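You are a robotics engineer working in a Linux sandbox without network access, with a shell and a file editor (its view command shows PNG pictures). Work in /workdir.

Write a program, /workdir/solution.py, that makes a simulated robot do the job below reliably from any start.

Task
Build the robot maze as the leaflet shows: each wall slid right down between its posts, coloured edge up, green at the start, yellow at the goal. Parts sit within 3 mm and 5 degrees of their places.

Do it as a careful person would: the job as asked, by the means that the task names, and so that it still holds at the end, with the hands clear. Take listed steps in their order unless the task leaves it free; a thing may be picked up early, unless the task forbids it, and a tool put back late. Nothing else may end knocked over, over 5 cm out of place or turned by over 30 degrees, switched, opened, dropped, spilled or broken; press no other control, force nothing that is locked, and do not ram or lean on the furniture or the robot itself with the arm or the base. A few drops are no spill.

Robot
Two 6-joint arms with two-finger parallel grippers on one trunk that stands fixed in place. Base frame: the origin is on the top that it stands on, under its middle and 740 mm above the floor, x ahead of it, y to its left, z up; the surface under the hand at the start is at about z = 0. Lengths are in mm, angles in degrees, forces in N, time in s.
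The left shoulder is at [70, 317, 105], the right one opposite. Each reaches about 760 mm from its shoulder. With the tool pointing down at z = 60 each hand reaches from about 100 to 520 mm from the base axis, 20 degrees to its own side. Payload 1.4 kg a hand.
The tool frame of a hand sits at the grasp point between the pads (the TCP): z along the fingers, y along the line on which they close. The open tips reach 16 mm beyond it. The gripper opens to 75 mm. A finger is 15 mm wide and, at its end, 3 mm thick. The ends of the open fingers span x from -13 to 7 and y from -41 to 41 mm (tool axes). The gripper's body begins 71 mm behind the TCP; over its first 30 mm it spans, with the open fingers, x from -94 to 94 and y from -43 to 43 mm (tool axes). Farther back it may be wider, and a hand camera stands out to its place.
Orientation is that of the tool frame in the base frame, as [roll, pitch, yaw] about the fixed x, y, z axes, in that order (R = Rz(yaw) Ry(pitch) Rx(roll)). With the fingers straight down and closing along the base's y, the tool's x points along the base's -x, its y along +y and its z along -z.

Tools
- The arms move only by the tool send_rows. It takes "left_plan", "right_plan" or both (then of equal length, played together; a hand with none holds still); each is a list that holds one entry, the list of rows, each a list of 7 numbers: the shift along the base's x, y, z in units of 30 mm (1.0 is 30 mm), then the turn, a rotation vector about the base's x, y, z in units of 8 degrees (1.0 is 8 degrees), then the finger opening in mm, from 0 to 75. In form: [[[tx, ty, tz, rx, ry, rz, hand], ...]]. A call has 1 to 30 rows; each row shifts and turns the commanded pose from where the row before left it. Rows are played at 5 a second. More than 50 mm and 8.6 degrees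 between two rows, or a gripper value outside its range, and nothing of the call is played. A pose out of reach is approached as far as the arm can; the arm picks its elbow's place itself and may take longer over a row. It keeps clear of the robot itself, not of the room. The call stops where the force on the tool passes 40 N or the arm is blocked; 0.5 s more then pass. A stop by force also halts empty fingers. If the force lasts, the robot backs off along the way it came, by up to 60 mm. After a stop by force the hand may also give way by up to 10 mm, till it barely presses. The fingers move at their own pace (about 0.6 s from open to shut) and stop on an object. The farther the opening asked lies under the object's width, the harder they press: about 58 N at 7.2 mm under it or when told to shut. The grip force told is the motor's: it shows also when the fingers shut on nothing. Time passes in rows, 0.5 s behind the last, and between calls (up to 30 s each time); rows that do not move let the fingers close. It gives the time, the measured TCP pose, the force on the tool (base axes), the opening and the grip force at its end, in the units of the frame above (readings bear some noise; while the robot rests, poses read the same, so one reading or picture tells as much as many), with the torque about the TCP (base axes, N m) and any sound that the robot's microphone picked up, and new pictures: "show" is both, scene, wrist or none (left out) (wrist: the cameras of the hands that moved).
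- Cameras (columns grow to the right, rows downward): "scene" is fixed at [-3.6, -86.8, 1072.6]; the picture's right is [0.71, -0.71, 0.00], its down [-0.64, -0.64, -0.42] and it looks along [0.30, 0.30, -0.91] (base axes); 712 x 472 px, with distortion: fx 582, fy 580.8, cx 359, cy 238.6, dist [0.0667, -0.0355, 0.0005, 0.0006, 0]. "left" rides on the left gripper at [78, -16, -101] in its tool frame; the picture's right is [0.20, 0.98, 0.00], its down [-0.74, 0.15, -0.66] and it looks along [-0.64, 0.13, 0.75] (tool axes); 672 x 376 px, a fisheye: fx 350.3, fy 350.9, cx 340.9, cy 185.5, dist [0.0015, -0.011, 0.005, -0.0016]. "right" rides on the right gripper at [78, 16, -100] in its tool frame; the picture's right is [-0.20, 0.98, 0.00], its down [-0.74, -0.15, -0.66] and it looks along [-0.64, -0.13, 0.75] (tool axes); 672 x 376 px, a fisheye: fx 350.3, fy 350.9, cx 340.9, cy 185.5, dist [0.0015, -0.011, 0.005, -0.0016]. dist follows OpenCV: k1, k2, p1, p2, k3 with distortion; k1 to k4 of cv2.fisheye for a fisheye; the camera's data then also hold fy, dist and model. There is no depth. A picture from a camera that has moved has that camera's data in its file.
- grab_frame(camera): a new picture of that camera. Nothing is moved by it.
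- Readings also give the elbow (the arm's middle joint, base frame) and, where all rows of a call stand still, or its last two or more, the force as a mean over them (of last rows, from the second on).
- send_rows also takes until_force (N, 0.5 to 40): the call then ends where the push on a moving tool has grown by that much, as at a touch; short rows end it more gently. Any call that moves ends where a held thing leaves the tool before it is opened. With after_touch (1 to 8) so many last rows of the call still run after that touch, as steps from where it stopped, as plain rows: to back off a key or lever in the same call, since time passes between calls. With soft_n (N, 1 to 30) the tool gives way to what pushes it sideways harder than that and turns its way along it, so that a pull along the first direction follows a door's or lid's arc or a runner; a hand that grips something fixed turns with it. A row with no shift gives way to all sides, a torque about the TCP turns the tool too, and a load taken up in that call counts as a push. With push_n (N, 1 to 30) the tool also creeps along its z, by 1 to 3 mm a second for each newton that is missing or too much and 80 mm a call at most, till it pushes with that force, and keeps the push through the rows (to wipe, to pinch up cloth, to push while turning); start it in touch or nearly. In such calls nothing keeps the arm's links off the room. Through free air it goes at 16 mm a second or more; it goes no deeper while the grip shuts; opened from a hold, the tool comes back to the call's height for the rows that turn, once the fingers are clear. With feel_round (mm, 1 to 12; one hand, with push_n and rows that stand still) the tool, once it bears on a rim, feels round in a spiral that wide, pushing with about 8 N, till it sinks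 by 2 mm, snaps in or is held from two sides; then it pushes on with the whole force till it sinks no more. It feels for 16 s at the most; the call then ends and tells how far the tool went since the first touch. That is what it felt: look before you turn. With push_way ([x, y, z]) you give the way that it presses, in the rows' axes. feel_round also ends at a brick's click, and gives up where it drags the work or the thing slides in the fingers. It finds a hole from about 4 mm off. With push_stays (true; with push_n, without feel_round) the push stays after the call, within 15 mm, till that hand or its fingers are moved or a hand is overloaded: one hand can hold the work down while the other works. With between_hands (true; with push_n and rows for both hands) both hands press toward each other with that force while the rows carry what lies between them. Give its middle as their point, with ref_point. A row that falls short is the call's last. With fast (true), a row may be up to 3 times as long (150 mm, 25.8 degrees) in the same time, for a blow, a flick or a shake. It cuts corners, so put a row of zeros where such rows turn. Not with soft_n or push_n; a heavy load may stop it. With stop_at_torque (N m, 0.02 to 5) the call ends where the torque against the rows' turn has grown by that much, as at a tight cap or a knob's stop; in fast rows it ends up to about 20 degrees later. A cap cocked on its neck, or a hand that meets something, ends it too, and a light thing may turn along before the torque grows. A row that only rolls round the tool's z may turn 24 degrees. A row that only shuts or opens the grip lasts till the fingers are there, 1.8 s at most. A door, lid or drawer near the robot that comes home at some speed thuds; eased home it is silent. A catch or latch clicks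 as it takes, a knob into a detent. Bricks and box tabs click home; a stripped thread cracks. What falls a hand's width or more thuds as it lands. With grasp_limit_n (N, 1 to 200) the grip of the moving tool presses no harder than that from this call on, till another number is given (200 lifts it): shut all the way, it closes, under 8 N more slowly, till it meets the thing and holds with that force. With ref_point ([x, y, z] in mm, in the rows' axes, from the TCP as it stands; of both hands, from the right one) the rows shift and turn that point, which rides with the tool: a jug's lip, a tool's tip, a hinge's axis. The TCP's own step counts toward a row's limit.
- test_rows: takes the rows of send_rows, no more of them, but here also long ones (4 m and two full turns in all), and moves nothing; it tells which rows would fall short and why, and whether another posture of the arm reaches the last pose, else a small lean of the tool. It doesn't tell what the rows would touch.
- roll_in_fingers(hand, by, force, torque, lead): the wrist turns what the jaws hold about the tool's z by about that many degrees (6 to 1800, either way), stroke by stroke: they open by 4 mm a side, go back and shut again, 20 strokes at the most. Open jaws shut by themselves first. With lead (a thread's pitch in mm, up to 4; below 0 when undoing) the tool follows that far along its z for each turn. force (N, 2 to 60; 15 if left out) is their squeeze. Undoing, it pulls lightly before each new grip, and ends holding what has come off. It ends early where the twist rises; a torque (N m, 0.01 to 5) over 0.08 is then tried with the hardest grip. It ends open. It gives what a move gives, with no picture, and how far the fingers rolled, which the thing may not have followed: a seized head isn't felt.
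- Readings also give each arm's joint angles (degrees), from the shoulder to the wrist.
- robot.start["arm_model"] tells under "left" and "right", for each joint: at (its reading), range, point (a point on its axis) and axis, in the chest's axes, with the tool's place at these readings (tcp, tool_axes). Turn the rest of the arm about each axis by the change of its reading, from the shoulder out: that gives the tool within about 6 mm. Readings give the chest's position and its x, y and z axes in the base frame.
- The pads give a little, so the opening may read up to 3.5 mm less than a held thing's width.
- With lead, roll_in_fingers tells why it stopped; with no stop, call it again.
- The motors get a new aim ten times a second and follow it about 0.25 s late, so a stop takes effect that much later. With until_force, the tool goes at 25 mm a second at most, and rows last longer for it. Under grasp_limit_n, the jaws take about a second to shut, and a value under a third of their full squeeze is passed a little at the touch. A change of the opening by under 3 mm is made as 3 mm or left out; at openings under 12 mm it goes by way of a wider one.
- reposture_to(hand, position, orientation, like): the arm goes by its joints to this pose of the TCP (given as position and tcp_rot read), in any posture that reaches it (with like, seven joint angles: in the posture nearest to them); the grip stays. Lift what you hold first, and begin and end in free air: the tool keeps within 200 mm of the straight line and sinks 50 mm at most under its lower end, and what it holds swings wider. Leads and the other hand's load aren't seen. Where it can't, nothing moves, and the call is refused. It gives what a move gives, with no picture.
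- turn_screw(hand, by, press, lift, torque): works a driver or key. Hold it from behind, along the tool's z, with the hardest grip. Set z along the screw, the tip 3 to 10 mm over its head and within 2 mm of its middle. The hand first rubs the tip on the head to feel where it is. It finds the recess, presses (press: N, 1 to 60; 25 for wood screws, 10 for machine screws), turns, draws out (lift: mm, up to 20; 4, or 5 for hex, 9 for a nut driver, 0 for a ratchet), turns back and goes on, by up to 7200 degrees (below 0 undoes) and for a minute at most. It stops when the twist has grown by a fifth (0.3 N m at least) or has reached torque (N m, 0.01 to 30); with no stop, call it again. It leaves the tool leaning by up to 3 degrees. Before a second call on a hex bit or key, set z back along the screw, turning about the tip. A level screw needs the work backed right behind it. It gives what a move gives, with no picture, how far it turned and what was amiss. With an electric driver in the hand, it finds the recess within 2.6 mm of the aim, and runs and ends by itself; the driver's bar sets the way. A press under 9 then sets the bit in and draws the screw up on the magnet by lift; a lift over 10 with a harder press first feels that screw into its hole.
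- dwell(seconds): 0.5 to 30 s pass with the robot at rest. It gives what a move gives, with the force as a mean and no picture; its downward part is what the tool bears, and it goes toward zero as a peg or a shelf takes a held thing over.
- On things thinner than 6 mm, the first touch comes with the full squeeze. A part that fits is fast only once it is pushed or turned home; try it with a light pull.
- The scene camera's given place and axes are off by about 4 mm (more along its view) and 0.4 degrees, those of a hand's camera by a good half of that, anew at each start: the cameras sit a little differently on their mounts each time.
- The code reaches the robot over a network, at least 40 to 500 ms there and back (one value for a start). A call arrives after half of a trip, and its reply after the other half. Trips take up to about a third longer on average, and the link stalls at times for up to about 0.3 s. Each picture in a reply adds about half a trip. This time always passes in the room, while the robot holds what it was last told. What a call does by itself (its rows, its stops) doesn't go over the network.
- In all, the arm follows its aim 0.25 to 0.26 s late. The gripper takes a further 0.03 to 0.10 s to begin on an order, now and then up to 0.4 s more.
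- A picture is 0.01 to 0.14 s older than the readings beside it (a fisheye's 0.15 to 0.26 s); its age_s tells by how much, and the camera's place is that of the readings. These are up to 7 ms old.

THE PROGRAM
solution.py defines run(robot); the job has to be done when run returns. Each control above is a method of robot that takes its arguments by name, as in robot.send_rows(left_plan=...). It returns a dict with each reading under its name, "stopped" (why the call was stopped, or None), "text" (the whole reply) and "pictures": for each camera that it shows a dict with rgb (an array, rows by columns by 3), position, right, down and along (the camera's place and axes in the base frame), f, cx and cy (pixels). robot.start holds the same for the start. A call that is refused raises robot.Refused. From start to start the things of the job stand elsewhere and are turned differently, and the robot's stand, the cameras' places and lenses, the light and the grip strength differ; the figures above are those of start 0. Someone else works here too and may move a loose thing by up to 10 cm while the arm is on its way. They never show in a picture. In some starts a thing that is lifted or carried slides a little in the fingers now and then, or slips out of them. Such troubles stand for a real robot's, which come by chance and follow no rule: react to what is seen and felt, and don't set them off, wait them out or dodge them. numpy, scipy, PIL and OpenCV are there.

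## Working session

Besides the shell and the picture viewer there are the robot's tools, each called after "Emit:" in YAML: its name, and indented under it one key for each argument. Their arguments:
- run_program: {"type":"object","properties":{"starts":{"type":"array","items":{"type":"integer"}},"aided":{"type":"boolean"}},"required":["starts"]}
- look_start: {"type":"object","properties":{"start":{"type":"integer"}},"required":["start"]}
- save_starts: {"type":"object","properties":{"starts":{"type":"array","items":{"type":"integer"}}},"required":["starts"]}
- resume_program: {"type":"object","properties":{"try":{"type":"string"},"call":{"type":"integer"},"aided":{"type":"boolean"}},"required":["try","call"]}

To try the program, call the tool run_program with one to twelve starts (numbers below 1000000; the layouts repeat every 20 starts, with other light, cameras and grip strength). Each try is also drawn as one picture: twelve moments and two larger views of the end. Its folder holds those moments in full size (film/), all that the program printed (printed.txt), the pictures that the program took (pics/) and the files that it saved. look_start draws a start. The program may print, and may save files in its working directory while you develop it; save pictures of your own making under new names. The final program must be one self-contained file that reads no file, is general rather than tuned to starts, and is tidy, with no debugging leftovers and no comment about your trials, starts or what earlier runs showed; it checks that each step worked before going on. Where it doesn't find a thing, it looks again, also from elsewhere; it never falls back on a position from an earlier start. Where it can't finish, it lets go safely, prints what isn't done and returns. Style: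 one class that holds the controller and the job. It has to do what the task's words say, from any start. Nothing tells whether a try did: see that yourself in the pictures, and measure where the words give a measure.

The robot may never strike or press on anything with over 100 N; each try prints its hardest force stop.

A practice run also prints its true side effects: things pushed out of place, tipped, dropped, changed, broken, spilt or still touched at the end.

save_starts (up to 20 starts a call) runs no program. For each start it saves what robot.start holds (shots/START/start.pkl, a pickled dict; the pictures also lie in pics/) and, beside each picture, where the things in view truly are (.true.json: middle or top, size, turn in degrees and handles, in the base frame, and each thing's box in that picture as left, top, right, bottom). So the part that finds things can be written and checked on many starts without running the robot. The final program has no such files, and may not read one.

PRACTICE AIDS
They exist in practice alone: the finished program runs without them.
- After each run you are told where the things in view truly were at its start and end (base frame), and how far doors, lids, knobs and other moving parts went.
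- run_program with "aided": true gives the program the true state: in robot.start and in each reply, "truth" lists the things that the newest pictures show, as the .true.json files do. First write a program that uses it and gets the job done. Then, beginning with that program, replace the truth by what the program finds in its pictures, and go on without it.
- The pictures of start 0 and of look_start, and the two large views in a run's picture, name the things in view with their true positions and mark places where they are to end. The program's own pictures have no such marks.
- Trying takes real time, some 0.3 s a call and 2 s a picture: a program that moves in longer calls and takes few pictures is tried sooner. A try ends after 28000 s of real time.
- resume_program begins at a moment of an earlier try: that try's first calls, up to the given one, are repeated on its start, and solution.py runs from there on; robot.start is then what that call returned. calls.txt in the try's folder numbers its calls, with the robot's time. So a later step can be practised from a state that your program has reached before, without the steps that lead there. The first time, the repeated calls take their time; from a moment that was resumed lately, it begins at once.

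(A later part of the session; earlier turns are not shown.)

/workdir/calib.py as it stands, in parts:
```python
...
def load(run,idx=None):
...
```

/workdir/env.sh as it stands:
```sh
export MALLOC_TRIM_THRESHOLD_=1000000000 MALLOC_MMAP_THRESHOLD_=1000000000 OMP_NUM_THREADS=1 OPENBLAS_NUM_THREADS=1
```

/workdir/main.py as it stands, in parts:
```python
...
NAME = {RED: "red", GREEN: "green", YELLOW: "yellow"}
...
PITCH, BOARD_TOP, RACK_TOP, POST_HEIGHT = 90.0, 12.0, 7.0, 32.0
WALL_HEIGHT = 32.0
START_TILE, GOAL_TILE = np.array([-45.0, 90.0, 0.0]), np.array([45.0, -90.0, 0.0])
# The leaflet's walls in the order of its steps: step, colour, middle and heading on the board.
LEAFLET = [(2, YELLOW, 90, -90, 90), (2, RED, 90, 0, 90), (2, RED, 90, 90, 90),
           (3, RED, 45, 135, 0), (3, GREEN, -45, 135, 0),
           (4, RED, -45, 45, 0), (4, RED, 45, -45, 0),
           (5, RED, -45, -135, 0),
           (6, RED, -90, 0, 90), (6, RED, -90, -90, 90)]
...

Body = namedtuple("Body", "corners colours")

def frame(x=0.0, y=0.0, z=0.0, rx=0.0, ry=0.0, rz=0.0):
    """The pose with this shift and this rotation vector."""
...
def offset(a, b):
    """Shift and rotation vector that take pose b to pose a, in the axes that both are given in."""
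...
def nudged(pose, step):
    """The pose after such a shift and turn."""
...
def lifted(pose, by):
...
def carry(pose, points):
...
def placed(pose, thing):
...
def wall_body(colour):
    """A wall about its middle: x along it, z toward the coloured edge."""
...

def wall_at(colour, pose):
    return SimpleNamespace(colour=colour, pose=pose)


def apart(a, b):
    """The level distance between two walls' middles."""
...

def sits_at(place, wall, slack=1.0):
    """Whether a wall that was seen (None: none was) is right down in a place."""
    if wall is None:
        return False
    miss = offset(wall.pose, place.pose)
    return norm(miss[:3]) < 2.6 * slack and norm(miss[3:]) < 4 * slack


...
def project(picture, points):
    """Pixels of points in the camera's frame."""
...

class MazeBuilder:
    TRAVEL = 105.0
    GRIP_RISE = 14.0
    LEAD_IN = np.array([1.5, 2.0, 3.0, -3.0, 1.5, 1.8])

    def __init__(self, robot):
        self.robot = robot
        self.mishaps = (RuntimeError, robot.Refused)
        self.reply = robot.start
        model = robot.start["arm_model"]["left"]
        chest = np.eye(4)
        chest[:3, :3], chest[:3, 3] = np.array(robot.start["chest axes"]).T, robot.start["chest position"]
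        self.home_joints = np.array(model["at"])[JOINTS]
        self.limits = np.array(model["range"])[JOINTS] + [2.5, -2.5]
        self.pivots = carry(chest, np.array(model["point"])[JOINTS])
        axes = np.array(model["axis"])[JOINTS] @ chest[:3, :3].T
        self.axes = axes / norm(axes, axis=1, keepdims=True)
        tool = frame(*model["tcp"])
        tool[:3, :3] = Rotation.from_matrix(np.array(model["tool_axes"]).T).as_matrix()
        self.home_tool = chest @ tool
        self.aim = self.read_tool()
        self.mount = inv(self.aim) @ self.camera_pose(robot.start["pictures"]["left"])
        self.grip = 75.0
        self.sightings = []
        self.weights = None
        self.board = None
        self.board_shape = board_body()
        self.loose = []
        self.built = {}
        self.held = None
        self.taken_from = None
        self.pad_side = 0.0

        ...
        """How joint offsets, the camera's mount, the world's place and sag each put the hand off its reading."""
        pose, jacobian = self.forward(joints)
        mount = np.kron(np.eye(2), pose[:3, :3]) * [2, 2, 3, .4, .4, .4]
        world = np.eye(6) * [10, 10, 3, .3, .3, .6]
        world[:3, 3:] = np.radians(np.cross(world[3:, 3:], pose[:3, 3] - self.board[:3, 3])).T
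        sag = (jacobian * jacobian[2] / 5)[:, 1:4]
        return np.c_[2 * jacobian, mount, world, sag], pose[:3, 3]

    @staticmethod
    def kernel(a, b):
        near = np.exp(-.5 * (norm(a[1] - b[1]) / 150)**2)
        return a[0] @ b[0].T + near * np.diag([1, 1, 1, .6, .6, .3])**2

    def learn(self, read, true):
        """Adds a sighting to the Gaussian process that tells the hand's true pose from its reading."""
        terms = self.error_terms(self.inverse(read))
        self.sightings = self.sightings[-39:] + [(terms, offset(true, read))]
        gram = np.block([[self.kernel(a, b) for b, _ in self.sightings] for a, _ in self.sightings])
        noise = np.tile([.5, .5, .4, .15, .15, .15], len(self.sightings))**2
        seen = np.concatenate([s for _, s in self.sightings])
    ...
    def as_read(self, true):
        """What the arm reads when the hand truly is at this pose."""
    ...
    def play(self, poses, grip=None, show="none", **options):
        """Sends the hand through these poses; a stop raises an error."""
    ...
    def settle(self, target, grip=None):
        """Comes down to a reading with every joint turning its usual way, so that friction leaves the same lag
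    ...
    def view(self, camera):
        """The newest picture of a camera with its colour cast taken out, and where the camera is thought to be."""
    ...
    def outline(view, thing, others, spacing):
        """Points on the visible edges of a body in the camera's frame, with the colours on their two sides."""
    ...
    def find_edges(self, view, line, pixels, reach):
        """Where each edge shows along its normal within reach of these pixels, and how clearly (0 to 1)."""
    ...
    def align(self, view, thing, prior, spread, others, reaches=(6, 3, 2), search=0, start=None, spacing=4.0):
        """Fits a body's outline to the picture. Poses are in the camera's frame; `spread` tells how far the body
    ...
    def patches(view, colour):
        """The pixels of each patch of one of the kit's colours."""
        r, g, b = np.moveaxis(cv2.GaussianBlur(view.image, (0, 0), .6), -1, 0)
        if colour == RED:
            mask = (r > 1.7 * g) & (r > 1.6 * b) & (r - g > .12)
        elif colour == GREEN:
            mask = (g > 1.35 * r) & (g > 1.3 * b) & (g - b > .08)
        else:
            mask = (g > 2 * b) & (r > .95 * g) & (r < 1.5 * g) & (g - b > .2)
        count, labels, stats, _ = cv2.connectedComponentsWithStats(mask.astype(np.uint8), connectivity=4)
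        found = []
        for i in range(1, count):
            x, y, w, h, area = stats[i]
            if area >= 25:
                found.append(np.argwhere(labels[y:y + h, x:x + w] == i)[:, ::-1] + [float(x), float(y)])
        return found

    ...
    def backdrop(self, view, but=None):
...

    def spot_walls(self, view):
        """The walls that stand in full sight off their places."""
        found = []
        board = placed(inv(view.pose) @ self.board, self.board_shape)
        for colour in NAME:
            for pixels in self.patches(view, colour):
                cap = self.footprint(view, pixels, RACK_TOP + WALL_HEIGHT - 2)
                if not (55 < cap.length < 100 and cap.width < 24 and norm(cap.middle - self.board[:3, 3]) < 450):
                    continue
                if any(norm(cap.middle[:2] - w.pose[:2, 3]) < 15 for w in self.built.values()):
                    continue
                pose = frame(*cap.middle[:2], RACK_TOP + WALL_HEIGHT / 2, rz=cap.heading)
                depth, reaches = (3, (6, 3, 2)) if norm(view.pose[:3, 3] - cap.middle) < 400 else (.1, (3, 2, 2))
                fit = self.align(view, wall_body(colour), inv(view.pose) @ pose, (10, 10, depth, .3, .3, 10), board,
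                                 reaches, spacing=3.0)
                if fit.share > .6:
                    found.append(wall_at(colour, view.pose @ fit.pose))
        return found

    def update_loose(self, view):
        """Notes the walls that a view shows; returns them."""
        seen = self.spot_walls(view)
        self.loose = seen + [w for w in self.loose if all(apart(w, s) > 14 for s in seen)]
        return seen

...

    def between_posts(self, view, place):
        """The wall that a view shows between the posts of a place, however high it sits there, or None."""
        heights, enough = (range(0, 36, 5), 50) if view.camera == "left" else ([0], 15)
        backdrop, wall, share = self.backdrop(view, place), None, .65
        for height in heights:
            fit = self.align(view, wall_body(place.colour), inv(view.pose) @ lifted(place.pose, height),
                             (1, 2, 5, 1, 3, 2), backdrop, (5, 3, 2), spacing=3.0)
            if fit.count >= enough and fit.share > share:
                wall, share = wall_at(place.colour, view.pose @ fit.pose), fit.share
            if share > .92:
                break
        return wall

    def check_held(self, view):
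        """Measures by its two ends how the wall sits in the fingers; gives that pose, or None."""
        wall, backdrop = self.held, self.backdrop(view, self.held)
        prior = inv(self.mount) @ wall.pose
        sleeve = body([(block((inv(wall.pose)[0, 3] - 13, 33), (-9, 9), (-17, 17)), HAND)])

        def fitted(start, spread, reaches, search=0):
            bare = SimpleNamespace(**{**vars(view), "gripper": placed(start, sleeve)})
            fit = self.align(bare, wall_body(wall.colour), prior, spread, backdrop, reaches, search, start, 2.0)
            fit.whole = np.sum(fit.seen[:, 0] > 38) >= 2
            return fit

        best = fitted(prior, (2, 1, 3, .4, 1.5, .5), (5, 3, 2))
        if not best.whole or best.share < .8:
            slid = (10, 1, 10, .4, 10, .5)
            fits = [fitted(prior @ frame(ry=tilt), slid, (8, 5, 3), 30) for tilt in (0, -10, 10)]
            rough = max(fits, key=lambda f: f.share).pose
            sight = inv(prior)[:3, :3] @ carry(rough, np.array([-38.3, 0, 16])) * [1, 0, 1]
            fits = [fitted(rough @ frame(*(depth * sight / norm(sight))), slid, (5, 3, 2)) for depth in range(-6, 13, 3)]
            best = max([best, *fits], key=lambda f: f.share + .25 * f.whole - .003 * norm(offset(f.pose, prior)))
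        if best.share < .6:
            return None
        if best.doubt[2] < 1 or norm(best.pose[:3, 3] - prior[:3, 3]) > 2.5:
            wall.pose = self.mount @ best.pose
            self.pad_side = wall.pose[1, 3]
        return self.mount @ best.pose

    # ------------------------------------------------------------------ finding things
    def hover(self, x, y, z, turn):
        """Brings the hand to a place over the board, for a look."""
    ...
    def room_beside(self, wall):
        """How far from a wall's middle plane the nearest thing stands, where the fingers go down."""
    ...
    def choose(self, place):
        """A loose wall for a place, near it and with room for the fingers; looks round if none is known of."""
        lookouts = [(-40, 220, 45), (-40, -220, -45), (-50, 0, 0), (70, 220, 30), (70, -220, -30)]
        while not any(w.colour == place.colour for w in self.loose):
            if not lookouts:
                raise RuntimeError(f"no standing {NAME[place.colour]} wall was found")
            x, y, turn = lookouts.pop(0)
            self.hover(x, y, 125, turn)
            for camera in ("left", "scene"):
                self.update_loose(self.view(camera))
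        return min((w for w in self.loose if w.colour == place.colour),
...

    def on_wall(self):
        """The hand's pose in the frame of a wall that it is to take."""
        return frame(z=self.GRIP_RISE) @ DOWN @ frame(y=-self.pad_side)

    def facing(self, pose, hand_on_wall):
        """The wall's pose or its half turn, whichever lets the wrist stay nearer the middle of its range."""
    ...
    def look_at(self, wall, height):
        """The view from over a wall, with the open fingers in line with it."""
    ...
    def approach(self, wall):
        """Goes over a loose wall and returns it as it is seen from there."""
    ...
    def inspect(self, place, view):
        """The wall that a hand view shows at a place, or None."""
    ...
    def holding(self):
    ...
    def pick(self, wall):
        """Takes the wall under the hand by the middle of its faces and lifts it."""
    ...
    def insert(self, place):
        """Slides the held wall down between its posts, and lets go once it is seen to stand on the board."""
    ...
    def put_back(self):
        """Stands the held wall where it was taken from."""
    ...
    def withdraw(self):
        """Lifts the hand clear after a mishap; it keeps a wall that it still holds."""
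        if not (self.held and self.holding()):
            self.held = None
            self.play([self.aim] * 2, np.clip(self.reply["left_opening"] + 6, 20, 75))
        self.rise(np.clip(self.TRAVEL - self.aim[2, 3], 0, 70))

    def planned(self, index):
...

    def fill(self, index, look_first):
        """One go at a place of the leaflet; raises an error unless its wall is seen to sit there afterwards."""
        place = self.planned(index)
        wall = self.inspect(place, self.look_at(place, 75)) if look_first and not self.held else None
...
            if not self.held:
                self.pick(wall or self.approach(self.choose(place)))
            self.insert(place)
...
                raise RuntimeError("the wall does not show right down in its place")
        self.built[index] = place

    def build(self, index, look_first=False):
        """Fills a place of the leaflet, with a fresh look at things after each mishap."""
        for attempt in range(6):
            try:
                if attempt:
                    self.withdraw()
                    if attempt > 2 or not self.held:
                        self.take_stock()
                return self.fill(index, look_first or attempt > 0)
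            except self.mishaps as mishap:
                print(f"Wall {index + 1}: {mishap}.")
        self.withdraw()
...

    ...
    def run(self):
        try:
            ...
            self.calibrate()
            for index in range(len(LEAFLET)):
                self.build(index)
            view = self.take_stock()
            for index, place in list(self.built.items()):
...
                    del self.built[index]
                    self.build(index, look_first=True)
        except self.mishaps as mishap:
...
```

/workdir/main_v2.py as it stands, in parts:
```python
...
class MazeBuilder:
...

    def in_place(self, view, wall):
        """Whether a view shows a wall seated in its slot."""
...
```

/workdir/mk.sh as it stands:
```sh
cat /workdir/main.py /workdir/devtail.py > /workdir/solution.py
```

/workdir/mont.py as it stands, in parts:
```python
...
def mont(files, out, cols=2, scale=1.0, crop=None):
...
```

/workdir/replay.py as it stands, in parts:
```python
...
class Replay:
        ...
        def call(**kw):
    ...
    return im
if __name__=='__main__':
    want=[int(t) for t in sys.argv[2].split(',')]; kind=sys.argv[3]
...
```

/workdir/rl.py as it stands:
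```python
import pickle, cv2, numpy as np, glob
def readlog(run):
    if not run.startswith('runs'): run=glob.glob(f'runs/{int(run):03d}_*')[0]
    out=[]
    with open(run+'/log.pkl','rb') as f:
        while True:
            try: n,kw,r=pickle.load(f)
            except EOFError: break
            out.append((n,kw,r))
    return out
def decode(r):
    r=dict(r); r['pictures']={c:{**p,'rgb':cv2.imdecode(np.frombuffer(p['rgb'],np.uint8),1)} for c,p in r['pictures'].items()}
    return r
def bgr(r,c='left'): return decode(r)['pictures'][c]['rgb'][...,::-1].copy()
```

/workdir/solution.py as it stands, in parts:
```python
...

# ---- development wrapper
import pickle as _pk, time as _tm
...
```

View /workdir/tmp/a.png

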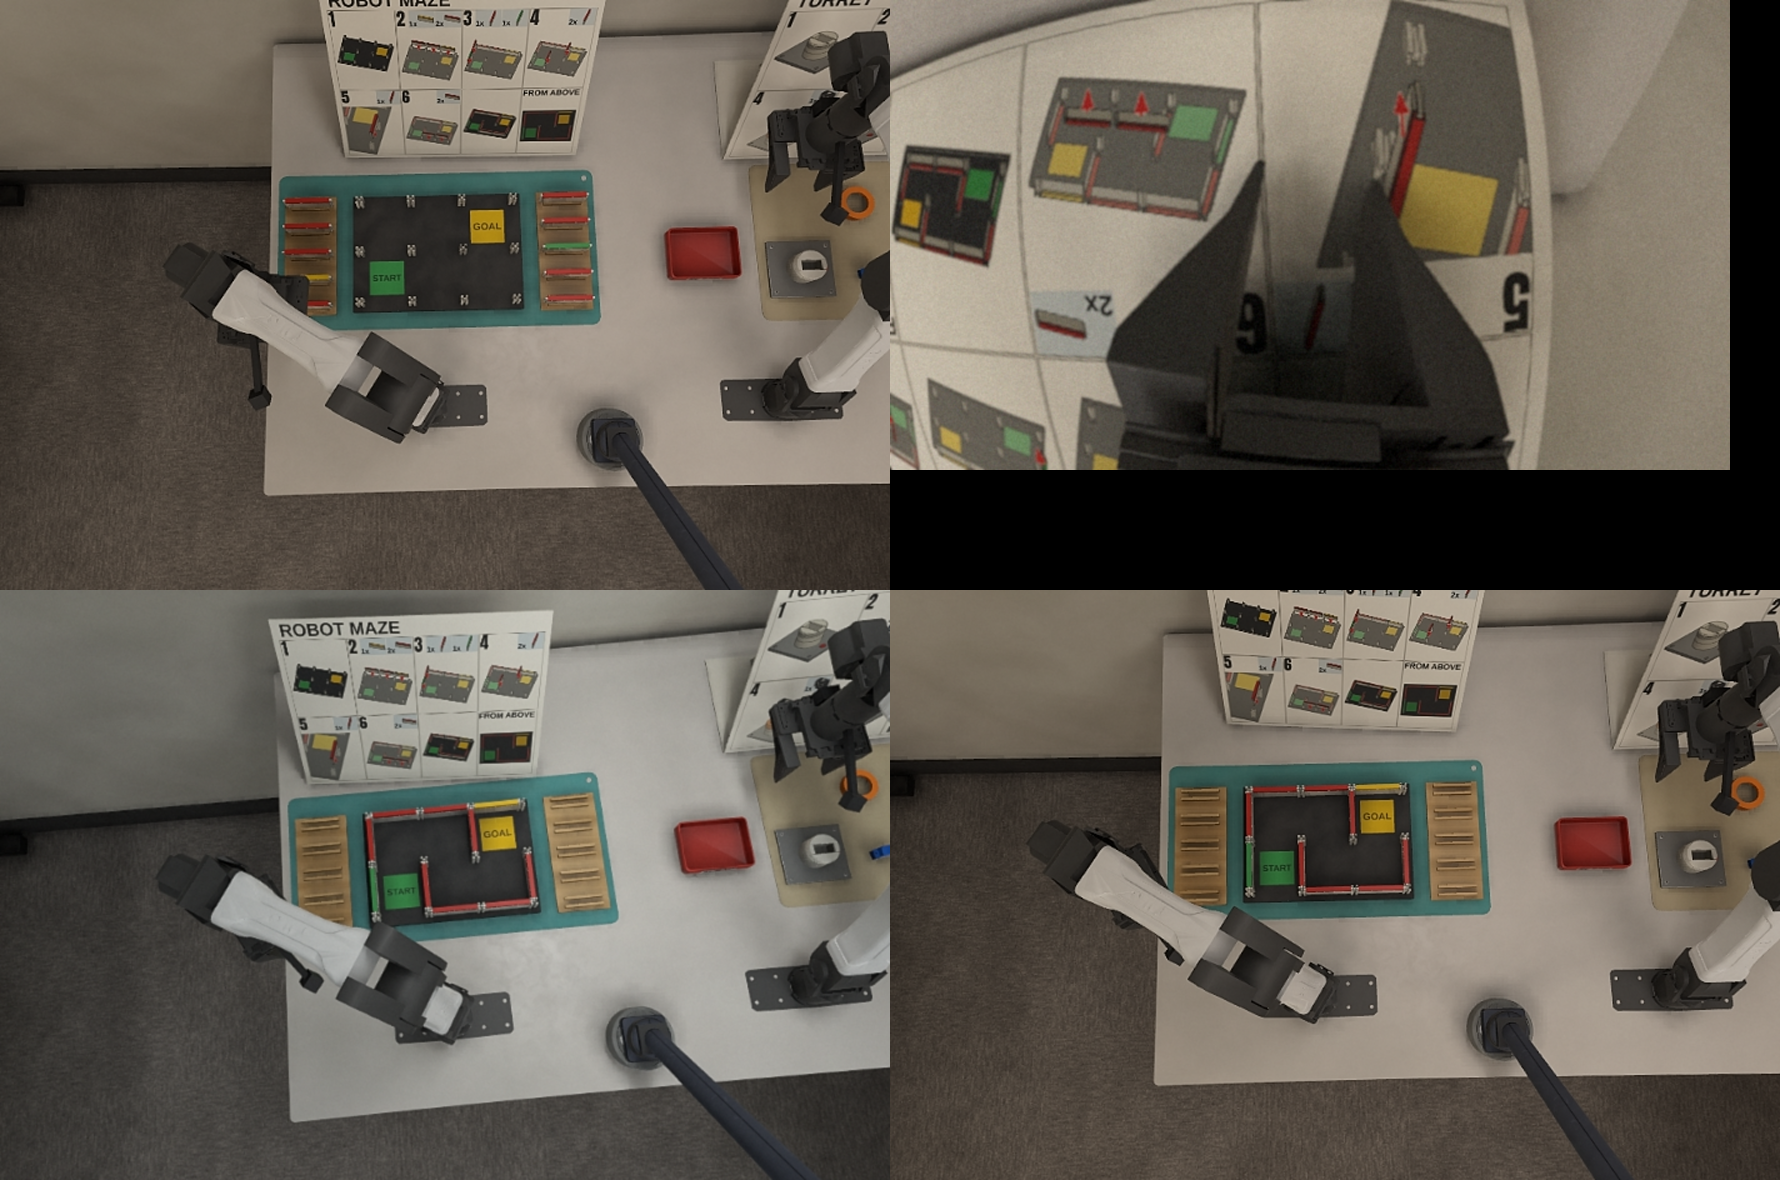

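```bash
cd /workdir && source env.sh && python - <<'E'
from rl import *
L=readlog('runs/009_start24')
for i in range(4,24):
    r=L[i][2]; print(i,L[i][0],r.get('left_position'),r.get('left_force'))  if i in (4,5,6,20,21,22) else None
E
cat > cases.py <<'E'
"""Replays a run with its own solution.py and records the state at each perception call."""
import sys, os, io, copy, pickle, importlib.util, contextlib
from rl import *
from replay import Replay, End
from mont import mont
import main as M
from numpy.linalg import inv
np.set_printoptions(suppress=True,linewidth=200,precision=2)
NAMES=('locate','check_held','refit','spot_walls','in_place','between_posts')
def cases(run):
    f='tmp/cases_'+run.split('/')[-1]+'.pkl'
    if os.path.exists(f): return pickle.load(open(f,'rb'))
    src=open(run+'/solution.py').read().split('# ---- development wrapper')[0]
    src=src.replace('Body = namedtuple("Body", "corners colours")','from main import Body')
    ns={}; exec(src,ns)
    r=Replay(run); b=ns['MazeBuilder'](r); out=[]
    for n in NAMES:
        if not hasattr(b,n): continue
        def wrap(n,fn):
            def g(view,*a,**k):
                st={k:v for k,v in vars(b).items() if k not in NAMES+('robot','reply','board_shape','note','mishaps')}
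                vv={k:v for k,v in vars(view).items() if k in('pose','located')}
                cam=getattr(view,'camera','left' if len(view.gripper.colours) else 'scene')
                out.append((r.i,n,cam,pickle.dumps((st,vv,a)),{k:v for k,v in b.reply.items() if k!='pictures'}))
                return fn(view,*a,**k)
            return g
        setattr(b,n,wrap(n,getattr(b,n)))
    with contextlib.redirect_stdout(io.StringIO()):
        try: b.run()
        except End: pass
    pickle.dump(out,open(f,'wb')); return out
def each(run,name,calls=None):
    C=cases(run); r=Replay(run); b=M.MazeBuilder(r)
    for i,n,cam,blob,rep in C:
        if n!=name or calls and i not in calls: continue
        st,vv,a=pickle.loads(blob); vars(b).update(st)
        j=i
        while cam not in (r.L[j][2].get('pictures') or {}): j-=1
        b.reply={**rep,'pictures':decode(r.L[j][2])['pictures']}
        v=b.view(cam); vars(v).update(vv)
        yield i,b,v,a
def spy(b):
    """records (view, thing, others, spacing, fit) of every align"""
    out=[]
    def g(view,thing,prior,spread,others,*a,**k):
        f=M.MazeBuilder.align(b,view,thing,prior,spread,others,*a,**k); out.append((view,thing,others,k.get('spacing',a[3] if len(a)>3 else 4.),f)); return f
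    b.align=g; return out
def draw(b,rec,crop=None,s=2,pose=None,text=''):
    v,thing,others,sp,fit=rec
    im=(np.clip(v.image,0,1)**.8*255).astype(np.uint8)[...,::-1].copy()
    crop=crop or (0,0,im.shape[1],im.shape[0])
    im=cv2.resize(im[crop[1]:crop[3],crop[0]:crop[2]],None,fx=s,fy=s,interpolation=cv2.INTER_CUBIC)
    line=b.outline(v,M.placed(fit.pose if pose is None else pose,thing),others,sp)
    if len(line.points)>1:
      t,c=b.find_edges(v,line,line.pixels,2)
      for p,q,g in zip(line.pixels,t,c):
        ok=g>0 and np.linalg.norm(p-q)<1.5
        cv2.circle(im,tuple(np.round((p-crop[:2]+.5)*s-.5).astype(int)),1,(255,255,0) if ok else (255,0,255),-1)
    cv2.putText(im,text,(3,14),0,.5,(0,255,255),1)
    return im
if __name__=='__main__':
    run,name=sys.argv[1:3]
    calls=[int(t) for t in sys.argv[3].split(',')] if len(sys.argv)>3 and sys.argv[3] else None
    crop=eval(sys.argv[4]) if len(sys.argv)>4 else None; sc=float(sys.argv[5]) if len(sys.argv)>5 else 2
    ims=[]
    for i,b,v,a in each(run,name,calls):
        recs=spy(b); out=getattr(b,name)(v,*a); rec=recs[-1]
        if name=='check_held' and out is not None:
            rec=min(recs,key=lambda r:np.abs(b.mount@r[4].pose-out).sum())
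            print(i,M.offset(out,M.DOWN),len(recs),[(round(r[4].share,2),bool(r[4].whole),round(M.offset(b.mount@r[4].pose,M.DOWN)[2],1)) for r in recs])
        else: print(i,[(round(r[4].share,2),r[4].count) for r in recs])
        if calls: ims.append(draw(b,rec,crop,sc,text=str(i)))
    if ims: mont(ims,'tmp/a.png',int(sys.argv[6]) if len(sys.argv)>6 else 1,1)
E
python cases.py runs/009_start31 check_held 123,124,125,126,129 "(290,20,400,280)" 3.3 5 | sed 's/np.float64//g'
```

```text
4 send_rows [292.1, 506.2, 135.1] [0.5, 1.3, 1.9]
5 grab_frame None None
6 send_rows [286.3, 505.0, 91.3] [-0.6, 0.2, 1.8]
20 send_rows [415.8, 186.6, 73.3] [-0.1, 1.3, -2.0]
21 send_rows [582.9, 373.0, 99.1] [-9.5, 0.0, 4.0]
22 send_rows [584.4, 372.5, 98.8] [1.6, 0.8, 8.7]
123 [ 1.23  1.46 14.54  0.13 -1.05  0.06] 11 [((0.91), False, (14.2)), ((0.91), True, (14.8)), ((0.89), False, (13.2)), ((0.74), False, (14.1)), ((0.92), False, (14.3)), ((0.91), True, (14.5)), ((0.9), False, (13.8)), ((0.88), False, (14.7)), ((0.85), False, (14.8)), ((0.86), False, (15.0)), ((0.87), True, (16.9))]
124 [ 2.31  0.97 10.66 -0.1  -2.17  0.01] 11 [((0.86), False, (14.6)), ((0.86), False, (15.6)), ((0.86), True, (10.7)), ((0.75), False, (15.8)), ((0.87), True, (10.7)), ((0.87), False, (15.0)), ((0.85), False, (15.4)), ((0.85), True, (15.7)), ((0.82), False, (16.0)), ((0.84), False, (16.4)), ((0.86), False, (16.5))]
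125 [ 3.23  0.51  7.13 -0.43 -3.24  0.07] 11 [((0.86), False, (11.3)), ((0.85), False, (11.9)), ((0.97), False, (11.9)), ((0.74), True, (13.6)), ((0.86), True, (7.1)), ((0.88), False, (11.8)), ((0.88), False, (13.4)), ((0.85), False, (13.2)), ((0.84), False, (12.4)), ((0.83), False, (14.6)), ((0.83), True, (15.1))]
126 [ 2.67  0.78  9.47 -0.2  -2.39  0.07] 11 [((0.84), False, (8.5)), ((0.94), False, (9.9)), ((0.96), False, (9.9)), ((0.71), False, (9.5)), ((0.94), False, (9.5)), ((0.85), False, (9.4)), ((0.83), False, (9.5)), ((0.82), False, (9.6)), ((0.85), False, (10.2)), ((0.84), False, (13.6)), ((0.81), False, (10.6))]
129 [ 1.76  1.21 13.39  0.22 -1.05  0.  ] 11 [((0.84), False, (8.0)), ((0.84), False, (8.4)), ((0.83), False, (8.9)), ((0.8), False, (8.7)), ((0.95), False, (8.3)), ((0.87), False, (8.3)), ((0.84), False, (8.2)), ((0.83), False, (8.3)), ((0.91), True, (13.4)), ((0.9), True, (13.4)), ((0.9), True, (13.4))]
```

View /workdir/tmp/a.png

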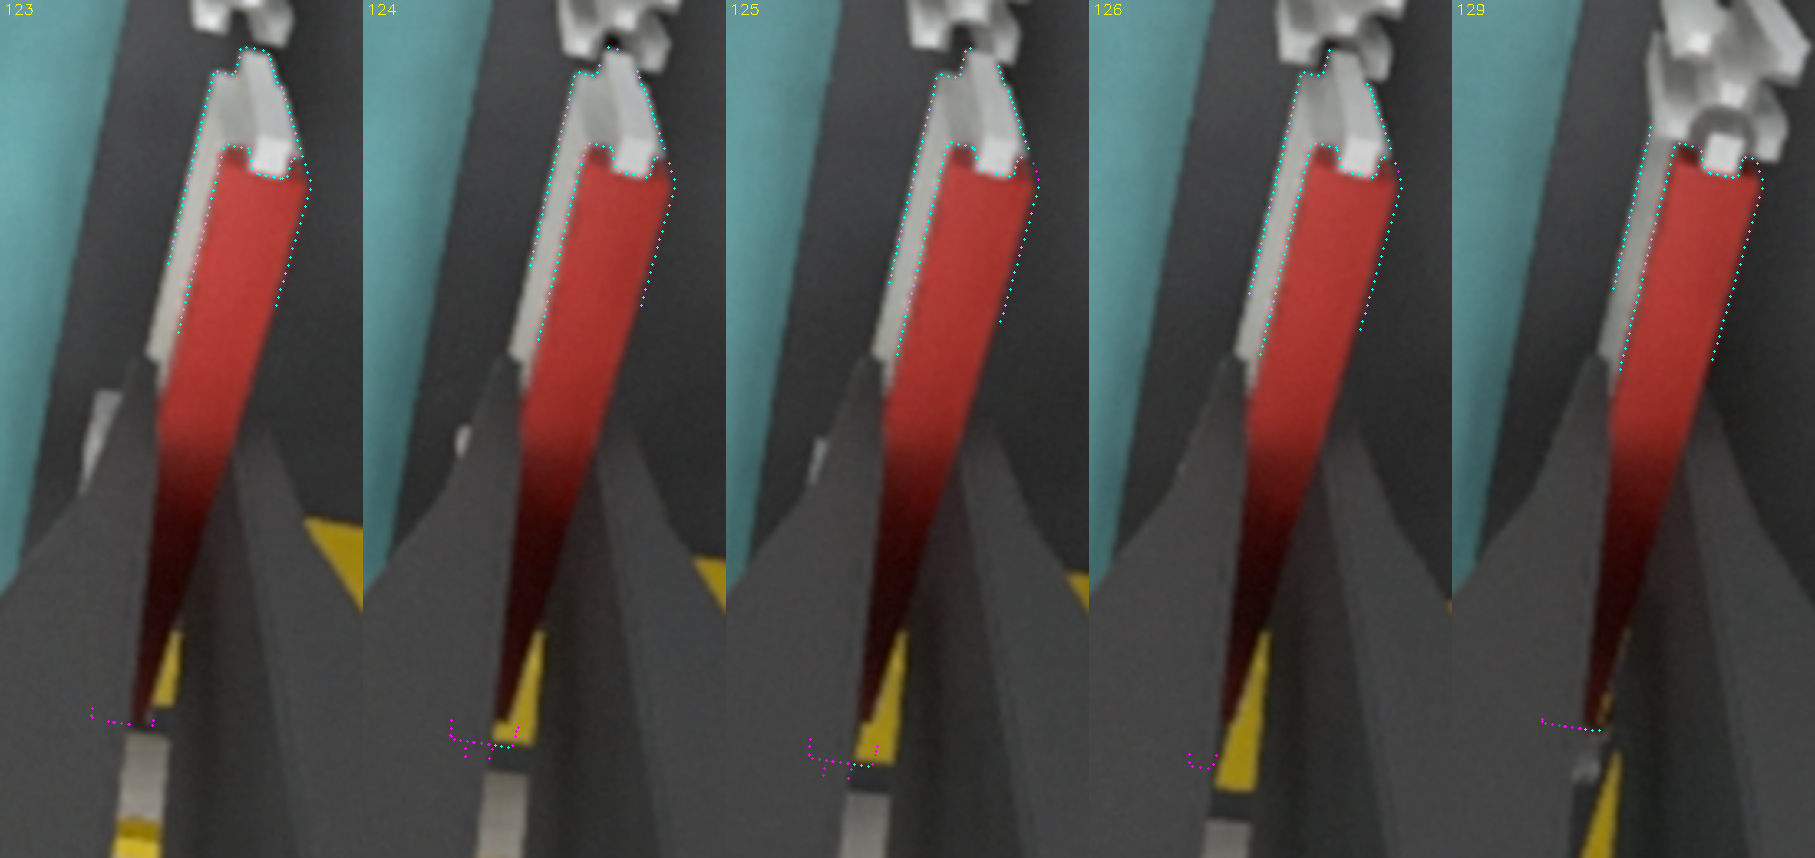

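```bash
cd /workdir && source env.sh && cat > t_shift.py <<'E'
import sys,glob
from cases import *
from multiprocessing import Pool
def one(run):
    out=[]
    for i,b,v,a in each(run,'check_held'):
        prior=inv(b.mount)@b.held.pose; first=b.held.pose[2,0]==0 and abs(b.held.pose[0,0]+1)<1e-9
        recs=spy(b); res=b.check_held(v)
        if res is None: continue
        P=np.array([(-38.3,0,16),(-38.3,0,-16)])
        sh=[np.linalg.norm(M.project(v.picture,M.carry(p,P))-M.project(v.picture,M.carry(prior,P)),axis=1) for p in (recs[0][4].pose,inv(b.mount)@res)]
        f=min(recs,key=lambda r:np.abs(b.mount@r[4].pose-res).sum())[4]
        out.append((run,i,first,*sh[0],*sh[1],recs[0][4].share,recs[0][4].whole,f.whole,*M.offset(res,b.mount@prior)[[0,2,4]]))
    return out
if __name__=='__main__':
    runs=sorted(glob.glob('runs/009_*'))+sorted(glob.glob('runs/008_start1[3-9]'))+['runs/007_start5','runs/007_start10','runs/007_start12']
    with Pool(2) as p: R=sum(p.map(one,runs,1),[])
    pickle.dump(R,open('tmp/shift.pkl','wb'))
E
time python t_shift.py; python - <<'E'
import pickle,numpy as np
np.set_printoptions(suppress=True,linewidth=200,precision=2)
R=[r for r in pickle.load(open('tmp/shift.pkl','rb')) if not r[2]]
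A=np.array([r[3:] for r in R],float)
big=(np.abs(A[:,8])>2)|(np.abs(A[:,9])>2)
print(len(A),'quiet top/bottom shift pct',np.percentile(A[~big,0],[50,90,99,100]),np.percentile(A[~big,1],[50,90,99,100]),'tight whole',A[~big,5].mean(),'final whole',A[~big,6].mean())
for r,a,b in zip(R,A,big):
    if b or a[0]>1.2: print(r[0][5:],r[1],a)
E
```

```text
980 quiet top/bottom shift pct [0.17 0.66 1.46 4.85] [0.22 0.92 2.2  4.15] tight whole 0.9927385892116183 final whole 0.9968879668049793
009_start24 81 [ 4.36  0.68  4.36  0.68  0.88  1.    1.    0.13  1.03 -1.84]
009_start31 124 [ 0.09  0.22  0.53  0.47  0.86  0.    1.    1.09 -3.87 -1.12]
009_start31 125 [ 0.17  0.2   0.33  0.67  0.86  0.    1.    0.92 -3.54 -1.07]
009_start31 126 [ 0.15  0.47  0.3   0.6   0.84  0.    0.   -0.57  2.35  0.85]
009_start31 129 [ 0.24  0.79  0.57  1.63  0.84  0.    1.   -1.48  6.27  2.19]
009_start35 92 [ 1.22  0.5   1.22  0.5   0.82  1.    1.    0.18 -0.14  0.73]
009_start35 153 [ 1.46  0.79  1.46  0.79  0.88  1.    1.   -0.   -0.3  -1.09]
008_start13 60 [ 2.31  2.21  2.31  2.21  0.92  1.    1.    0.95 -0.25  0.17]
008_start14 10 [ 3.77  2.01  7.39  2.29  0.75  0.    1.   -0.63  4.51 -2.29]
008_start14 84 [ 2.81  1.14  2.81  1.14  0.93  1.    1.    0.47 -0.5   2.1 ]
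008_start14 102 [4.17 4.15 4.17 4.15 0.95 1.   1.   1.42 0.73 0.51]
008_start14 133 [4.37 3.55 4.37 3.55 0.97 1.   1.   0.98 1.32 0.04]
008_start15 10 [ 0.63  2.87  0.63  2.87  0.92  1.    1.   -1.86  2.52 -1.4 ]
008_start15 26 [ 1.35  1.63  1.35  1.63  0.9   1.    1.   -1.23  1.92 -0.23]
008_start15 112 [ 0.55  2.56  0.44  2.95  0.87  0.    0.   -0.09 -2.84 -2.26]
008_start15 114 [ 0.12  0.32  0.42  1.46  0.85  0.    1.   -0.43  2.96  1.58]
008_start16 14 [ 1.22  1.78  1.22  1.78  0.9   1.    1.    0.89 -0.87  1.17]
008_start16 72 [ 4.85  2.49  4.85  2.49  0.93  1.    1.    1.28 -0.54 -1.05]
008_start17 46 [ 9.8   3.33 11.16  2.5   0.69  0.    1.    0.39 -0.67  6.21]
008_start19 22 [ 1.46  1.62  1.46  1.62  0.85  1.    1.    0.77 -0.81  1.27]
008_start19 39 [ 1.32  1.57  1.32  1.57  0.84  1.    1.    0.75 -0.71  1.14]
008_start19 40 [ 1.37  1.75  1.37  1.75  0.84  1.    1.    0.97 -1.14  0.92]
008_start19 41 [ 1.44  1.97  1.44  1.97  0.89  1.    1.    1.16 -1.48  0.84]
008_start19 80 [ 0.1   2.13  0.1   2.13  0.95  1.    1.    1.36 -2.06  0.99]
007_start5 25 [ 3.09  1.87  3.09  1.87  0.97  1.    1.    0.09  1.95 -0.31]
007_start5 41 [ 7.01  2.7   6.87  2.8   0.87  0.    1.   -0.28  4.42 -1.58]
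007_start5 42 [ 2.51  1.18  2.51  1.18  0.94  1.    1.   -0.22  2.18 -0.46]
007_start5 56 [ 3.09  2.28  3.09  2.28  0.94  1.    1.    0.44  1.41 -0.05]
007_start5 96 [ 7.35  2.93  7.15  3.12  0.94  0.    1.    0.32  2.91 -1.72]
007_start10 43 [ 0.21  0.35  0.21  0.35  0.9   1.    1.   -0.63  2.29  0.48]
007_start12 45 [ 2.03  1.44  2.03  1.44  0.94  1.    1.    0.12  1.24 -0.02]
007_start12 92 [ 1.52  0.34  1.52  0.34  0.86  1.    1.    0.08 -0.02  0.72]
007_start12 117 [ 0.87  2.03  0.87  2.03  0.88  1.    1.    1.38 -2.03  0.96]
real	5m15.670s
user	10m7.783s
sys	0m3.609s
```

```bash
cd /workdir && python - <<'E'
s=open('main.py').read()
def rep(a,b,n=1):
    global s
    assert s.count(a)>=1,a
    s=s.replace(a,b)
rep('''def wall_at(colour, pose):
    return SimpleNamespace(colour=colour, pose=pose)
''','''def wall_at(colour, pose):
    return SimpleNamespace(colour=colour, pose=pose, sure=False)
''')
rep('''def sits_at(place, wall, slack=1.0):''','''def sits_at(place, wall):''')
rep('''norm(miss[:3]) < 2.6 * slack and norm(miss[3:]) < 4 * slack''','''norm(miss[:3]) < 2.6 and norm(miss[3:]) < 4''')
rep('''WALL_HEIGHT = 32.0
''','''WALL_HEIGHT = 32.0
MAT_REACH = np.array([120.0, 285.0])
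''')
rep('''    @staticmethod
    def patches(view, colour):
        """The pixels of each patch of one of the kit's colours."""
        r, g, b''','''    @staticmethod
    def mask(view, colour):
        """Where a view shows one of the kit's colours."""
        r, g, b''')
rep('''        count, labels, stats, _ = cv2.connectedComponentsWithStats(mask.astype(np.uint8), connectivity=4)
''','''        return mask.astype(np.uint8)

    def patches(self, view, colour):
        """The pixels of each patch of one of the kit's colours."""
        count, labels, stats, _ = cv2.connectedComponentsWithStats(self.mask(view, colour), connectivity=4)
''')
rep('''        """Notes the walls that a view shows; returns them."""
        seen = self.spot_walls(view)
''','''        """Notes the walls that a view shows and returns them. One off the mat may be a drawing on the leaflet,
        so it is not sure until it shows at the same place from two sides."""
        seen = self.spot_walls(view)
        for wall in seen:
            wall.eye = view.pose[:3, 3]
            on_mat = (np.abs((inv(self.board) @ wall.pose)[:2, 3]) < MAT_REACH).all()
            wall.sure = on_mat or any(w.sure or norm(w.eye - wall.eye) > 80 for w in self.loose if apart(w, wall) < 14)
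''')
old=s[s.index('        heights, enough = '):s.index('    def check_held')]
rep(old,'''        backdrop, wall, share = self.backdrop(view, place), None, .65
        for height in range(0, 36, 5):
            fit = self.align(view, wall_body(place.colour), inv(view.pose) @ lifted(place.pose, height),
                             (1, 2, 5, 1, 3, 2), backdrop, (5, 3, 2), spacing=3.0)
            if fit.count >= 50 and fit.share > share:
                wall, share = wall_at(place.colour, view.pose @ fit.pose), fit.share
            if share > .92:
                break
        return wall

    def top_shows(self, view, wall):
        """Whether a view has a wall's colour all along its top."""
        top = np.array([(x, 0, WALL_HEIGHT / 2 - 1) for x in range(-30, 31, 6)])
        pixels = project(view.picture, carry(inv(view.pose) @ wall.pose, top)).astype(np.float32)
        return cv2.remap(self.mask(view, wall.colour), pixels[None], None, cv2.INTER_NEAREST).mean() > .7

''')
rep('''"""The wall that a view shows between the posts''','''"""The wall that a hand view shows between the posts''')
rep('''        if not best.whole or best.share < .8:
            slid''','''        shift = project(view.picture, carry(best.pose, best.seen)) - project(view.picture, carry(prior, best.seen))
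        wall.sure = wall.sure and norm(shift, axis=1).max(initial=0) < 1.5
        if best.share < .8 or not (best.whole or wall.sure):
            slid''')
rep('''            self.pad_side = wall.pose[1, 3]
''','''            self.pad_side = wall.pose[1, 3]
        wall.sure = wall.sure or best.whole
''')
old=s[s.index('        while not any(w.colour == place.colour'):s.index('    def on_wall')]
rep(old,'''        while not (options := [w for w in self.loose if w.colour == place.colour and w.sure]):
            if not lookouts:
                raise RuntimeError(f"no standing {NAME[place.colour]} wall was found")
            x, y, turn = lookouts.pop(0)
            self.hover(x, y, 125, turn)
            for camera in ("left", "scene"):
                self.update_loose(self.view(camera))
        return min(options, key=lambda w: apart(w, place) + 50 * max(0, 22 - self.room_beside(w)))

''')
rep('''        if not (self.held and self.holding()):
            self.held = None
            self.play''','''        if self.held and self.holding():
            self.held.sure = False
        else:
            self.held = None
            self.play''')
rep('''                if not sits_at(place, self.between_posts(view, place), 2):''','''                if not self.top_shows(view, place):''')
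open('main.py','w').write(s)
E
source env.sh; python - <<'E' | sed 's/np.float64//g'
import sys,glob; sys.path.insert(0,'.')
from cases import *
# the drift case, carried through with the new rule
held=None
for i,b,v,a in each('runs/009_start31','check_held',range(122,132)):
    if held is None: held=b.held; held.sure=False
    b.held=held
    print(i,M.offset(b.check_held(v),M.DOWN),held.sure)
# the last look from above
for run in sorted(glob.glob('runs/009_*')):
    for i,b,v,a in each(run,'spot_walls'):
        if len(b.built)==10 and v.camera=='scene':
            print(run,[int(b.top_shows(v,w)) for w in b.built.values()], 'shifted 5 mm:',sum(b.top_shows(v,M.wall_at(w.colour,w.pose@M.frame(y=7))) for w in b.built.values()))
        else:
            off=[(M.NAME[w.colour],np.round(M.offset(w.pose,b.board)[:3])) for w in b.spot_walls(v) if not (np.abs((inv(b.board)@w.pose)[:2,3])<M.MAT_REACH).all()]
            if off: print('  off mat',run,i,v.camera,off)
E
```

```text
122 [ 0.93  1.3  15.67 -0.04 -0.95  0.37] True
123 [ 1.23  1.46 14.54  0.13 -1.05  0.06] True
124 [ 1.23  1.47 14.62  0.26 -1.03 -0.  ] True
125 [ 1.18  1.45 14.8   0.29 -0.92  0.05] True
126 [ 1.42  1.4  14.19  0.32 -0.93 -0.03] True
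127 [ 1.12  1.46 14.63  0.46 -1.04 -0.06] True
129 [ 1.08  1.39 14.46  0.47 -1.57 -0.01] True
131 [ 1.4   1.37 14.28  0.57 -1.58 -0.04] True
runs/009_start22 [1, 1, 1, 1, 1, 1, 1, 1, 1, 1] shifted 5 mm: 0
  off mat runs/009_start24 4 left [('red', array([283.,  93.,  11.]))]
runs/009_start24 [1, 1, 1, 1, 1, 1, 1, 1, 1, 1] shifted 5 mm: 0
runs/009_start26 [1, 1, 1, 1, 1, 1, 1, 1, 1, 1] shifted 5 mm: 0
runs/009_start27 [1, 1, 1, 1, 1, 1, 1, 1, 1, 1] shifted 5 mm: 0
runs/009_start28 [1, 1, 1, 1, 1, 1, 1, 1, 1, 1] shifted 5 mm: 1
runs/009_start29 [1, 1, 1, 1, 1, 1, 1, 1, 1, 1] shifted 5 mm: 0
runs/009_start31 [1, 1, 1, 1, 1, 1, 1, 1, 1, 1] shifted 5 mm: 0
runs/009_start32 [1, 1, 1, 1, 1, 1, 1, 1, 1, 1] shifted 5 mm: 1
  off mat runs/009_start33 129 left [('red', array([ 249., -260.,   11.]))]
runs/009_start33 [1, 1, 1, 1, 1, 1, 1, 1, 1, 1] shifted 5 mm: 0
runs/009_start34 [1, 1, 1, 1, 1, 1, 1, 1, 1, 1] shifted 5 mm: 0
runs/009_start35 [1, 1, 1, 1, 1, 1, 1, 1, 1, 1] shifted 5 mm: 3
runs/009_start36 [1, 1, 1, 1, 1, 1, 1, 1, 1, 1] shifted 5 mm: 0
```

```bash
cd /workdir && python - <<'E'
s=open('main.py').read()
def rep(a,b):
    global s
    assert s.count(a)==1,a
    s=s.replace(a,b)
rep('''        """A loose wall for a place, near it and with room for the fingers; looks round if none is known of."""''',
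'''        """A loose wall for a place, near it and with room for the fingers; None if a look round shows none."""''')
rep('''                raise RuntimeError(f"no standing {NAME[place.colour]} wall was found")''','''                return None''')
old=s[s.index('    def fill(self'):s.index('    def build(self')]
rep(old,'''    def fill(self, index, look_first):
        """One go at a place of the leaflet; it counts as built once its wall is seen to sit there."""
        place = self.planned(index)
        wall = self.inspect(place, self.look_at(place, 75)) if look_first and not self.held else None
        if not sits_at(place, wall):
            if not (self.held or wall):
                wall = self.choose(place)
                if wall is None:
                    print(f"Wall {index + 1}: no standing {NAME[place.colour]} wall was found.")
                    return
                wall = self.approach(wall)
            if not self.held:
                self.pick(wall)
            self.insert(place)
            if not sits_at(place, self.inspect(place, self.view("left"))):
                raise RuntimeError("the wall does not show right down in its place")
        self.built[index] = place

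''')
rep('''            for index, place in list(self.built.items()):
                if not self.top_shows(view, place):
                    del self.built[index]
''','''            for index in range(len(LEAFLET)):
                if index not in self.built or not self.top_shows(view, self.built[index]):
                    self.built.pop(index, None)
''')
open('main.py','w').write(s)
E
cat > faults1.py <<'E'

# ---- faults put in on purpose, to exercise the recovery code
_S = dict(index=-1, done=set(), boards=0, fails=0)
def _once(key):
    if key in _S['done']: return False
    _S['done'].add(key); print('FAULT', key); return True
_fb = MazeBuilder.find_board
def _find_board(s, view):
    _S['boards'] += 1
    return None if not s.sightings and _S['index'] < 0 else _fb(s, view)
MazeBuilder.find_board = _find_board
def _shift(s, colour_index, pose):
    old = list(s.loose)
    s.pick(s.approach(s.choose(s.planned(colour_index))))
    pose = s.facing(pose, inv(s.held.pose))
    s.taken_from = s.as_read(pose @ inv(s.held.pose)) @ s.held.pose
    s.put_back(); s.withdraw(); s.loose = old
_b2 = MazeBuilder.build
def _build2(s, index, **k):
    _S['index'] = index
    rng = np.random.default_rng(int(abs(s.robot.start['left_position'][0]) * 10))
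    if index == 1 and _once('wall moved to the table'):
        _shift(s, 1, s.board @ frame(rng.uniform(-90, 60), -335, 4, rz=rng.uniform(-90, 90)))
    if index == 4 and _once('green moved to the mat or board'):
        _shift(s, 4, s.board @ frame(-45, -90, 16, rz=rng.choice([45, -45])))
    if index == 7 and _once('board belief shifted'):
        move = s.board @ frame(25, -30, rz=8) @ inv(s.board)
        s.board = move @ s.board
        for w in s.built.values(): w.pose = move @ w.pose
    return _b2(s, index, **k)
MazeBuilder.build = _build2
def _drop(s):
    s.play([s.aim] * 2, 14); s.play([s.aim] * 4, 0, 'wrist')
_rise = MazeBuilder.rise
def _rise2(s, by, **o):
    if _S['index'] == 2 and s.held and by == 45 and _once('drop at lift'):
        _rise(s, 20); _drop(s); return _rise(s, 25, **o)
    return _rise(s, by, **o)
MazeBuilder.rise = _rise2
_lu = MazeBuilder.line_up
def _line_up(s, slot):
    if _S['index'] == 5 and _S['fails'] < 6:
        _S['fails'] += 1; print('FAULT line up'); s.settle(s.as_read(lifted(slot, 60) @ inv(s.held.pose))); raise RuntimeError('made-up')
    hand = _lu(s, slot)
    if _S['index'] == 3 and _once('drop over slot'): _drop(s)
    if _S['index'] == 6 and _once('drop on the posts'):
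        s.settle(nudged(s.aim, np.r_[slot[:3, 0] * 3, 0, 0, 0])); _drop(s)
    return hand
MazeBuilder.line_up = _line_up
E
cat main.py devtail.py faults1.py > solution.py; python -c "import solution"
```

```text
(no output)
```

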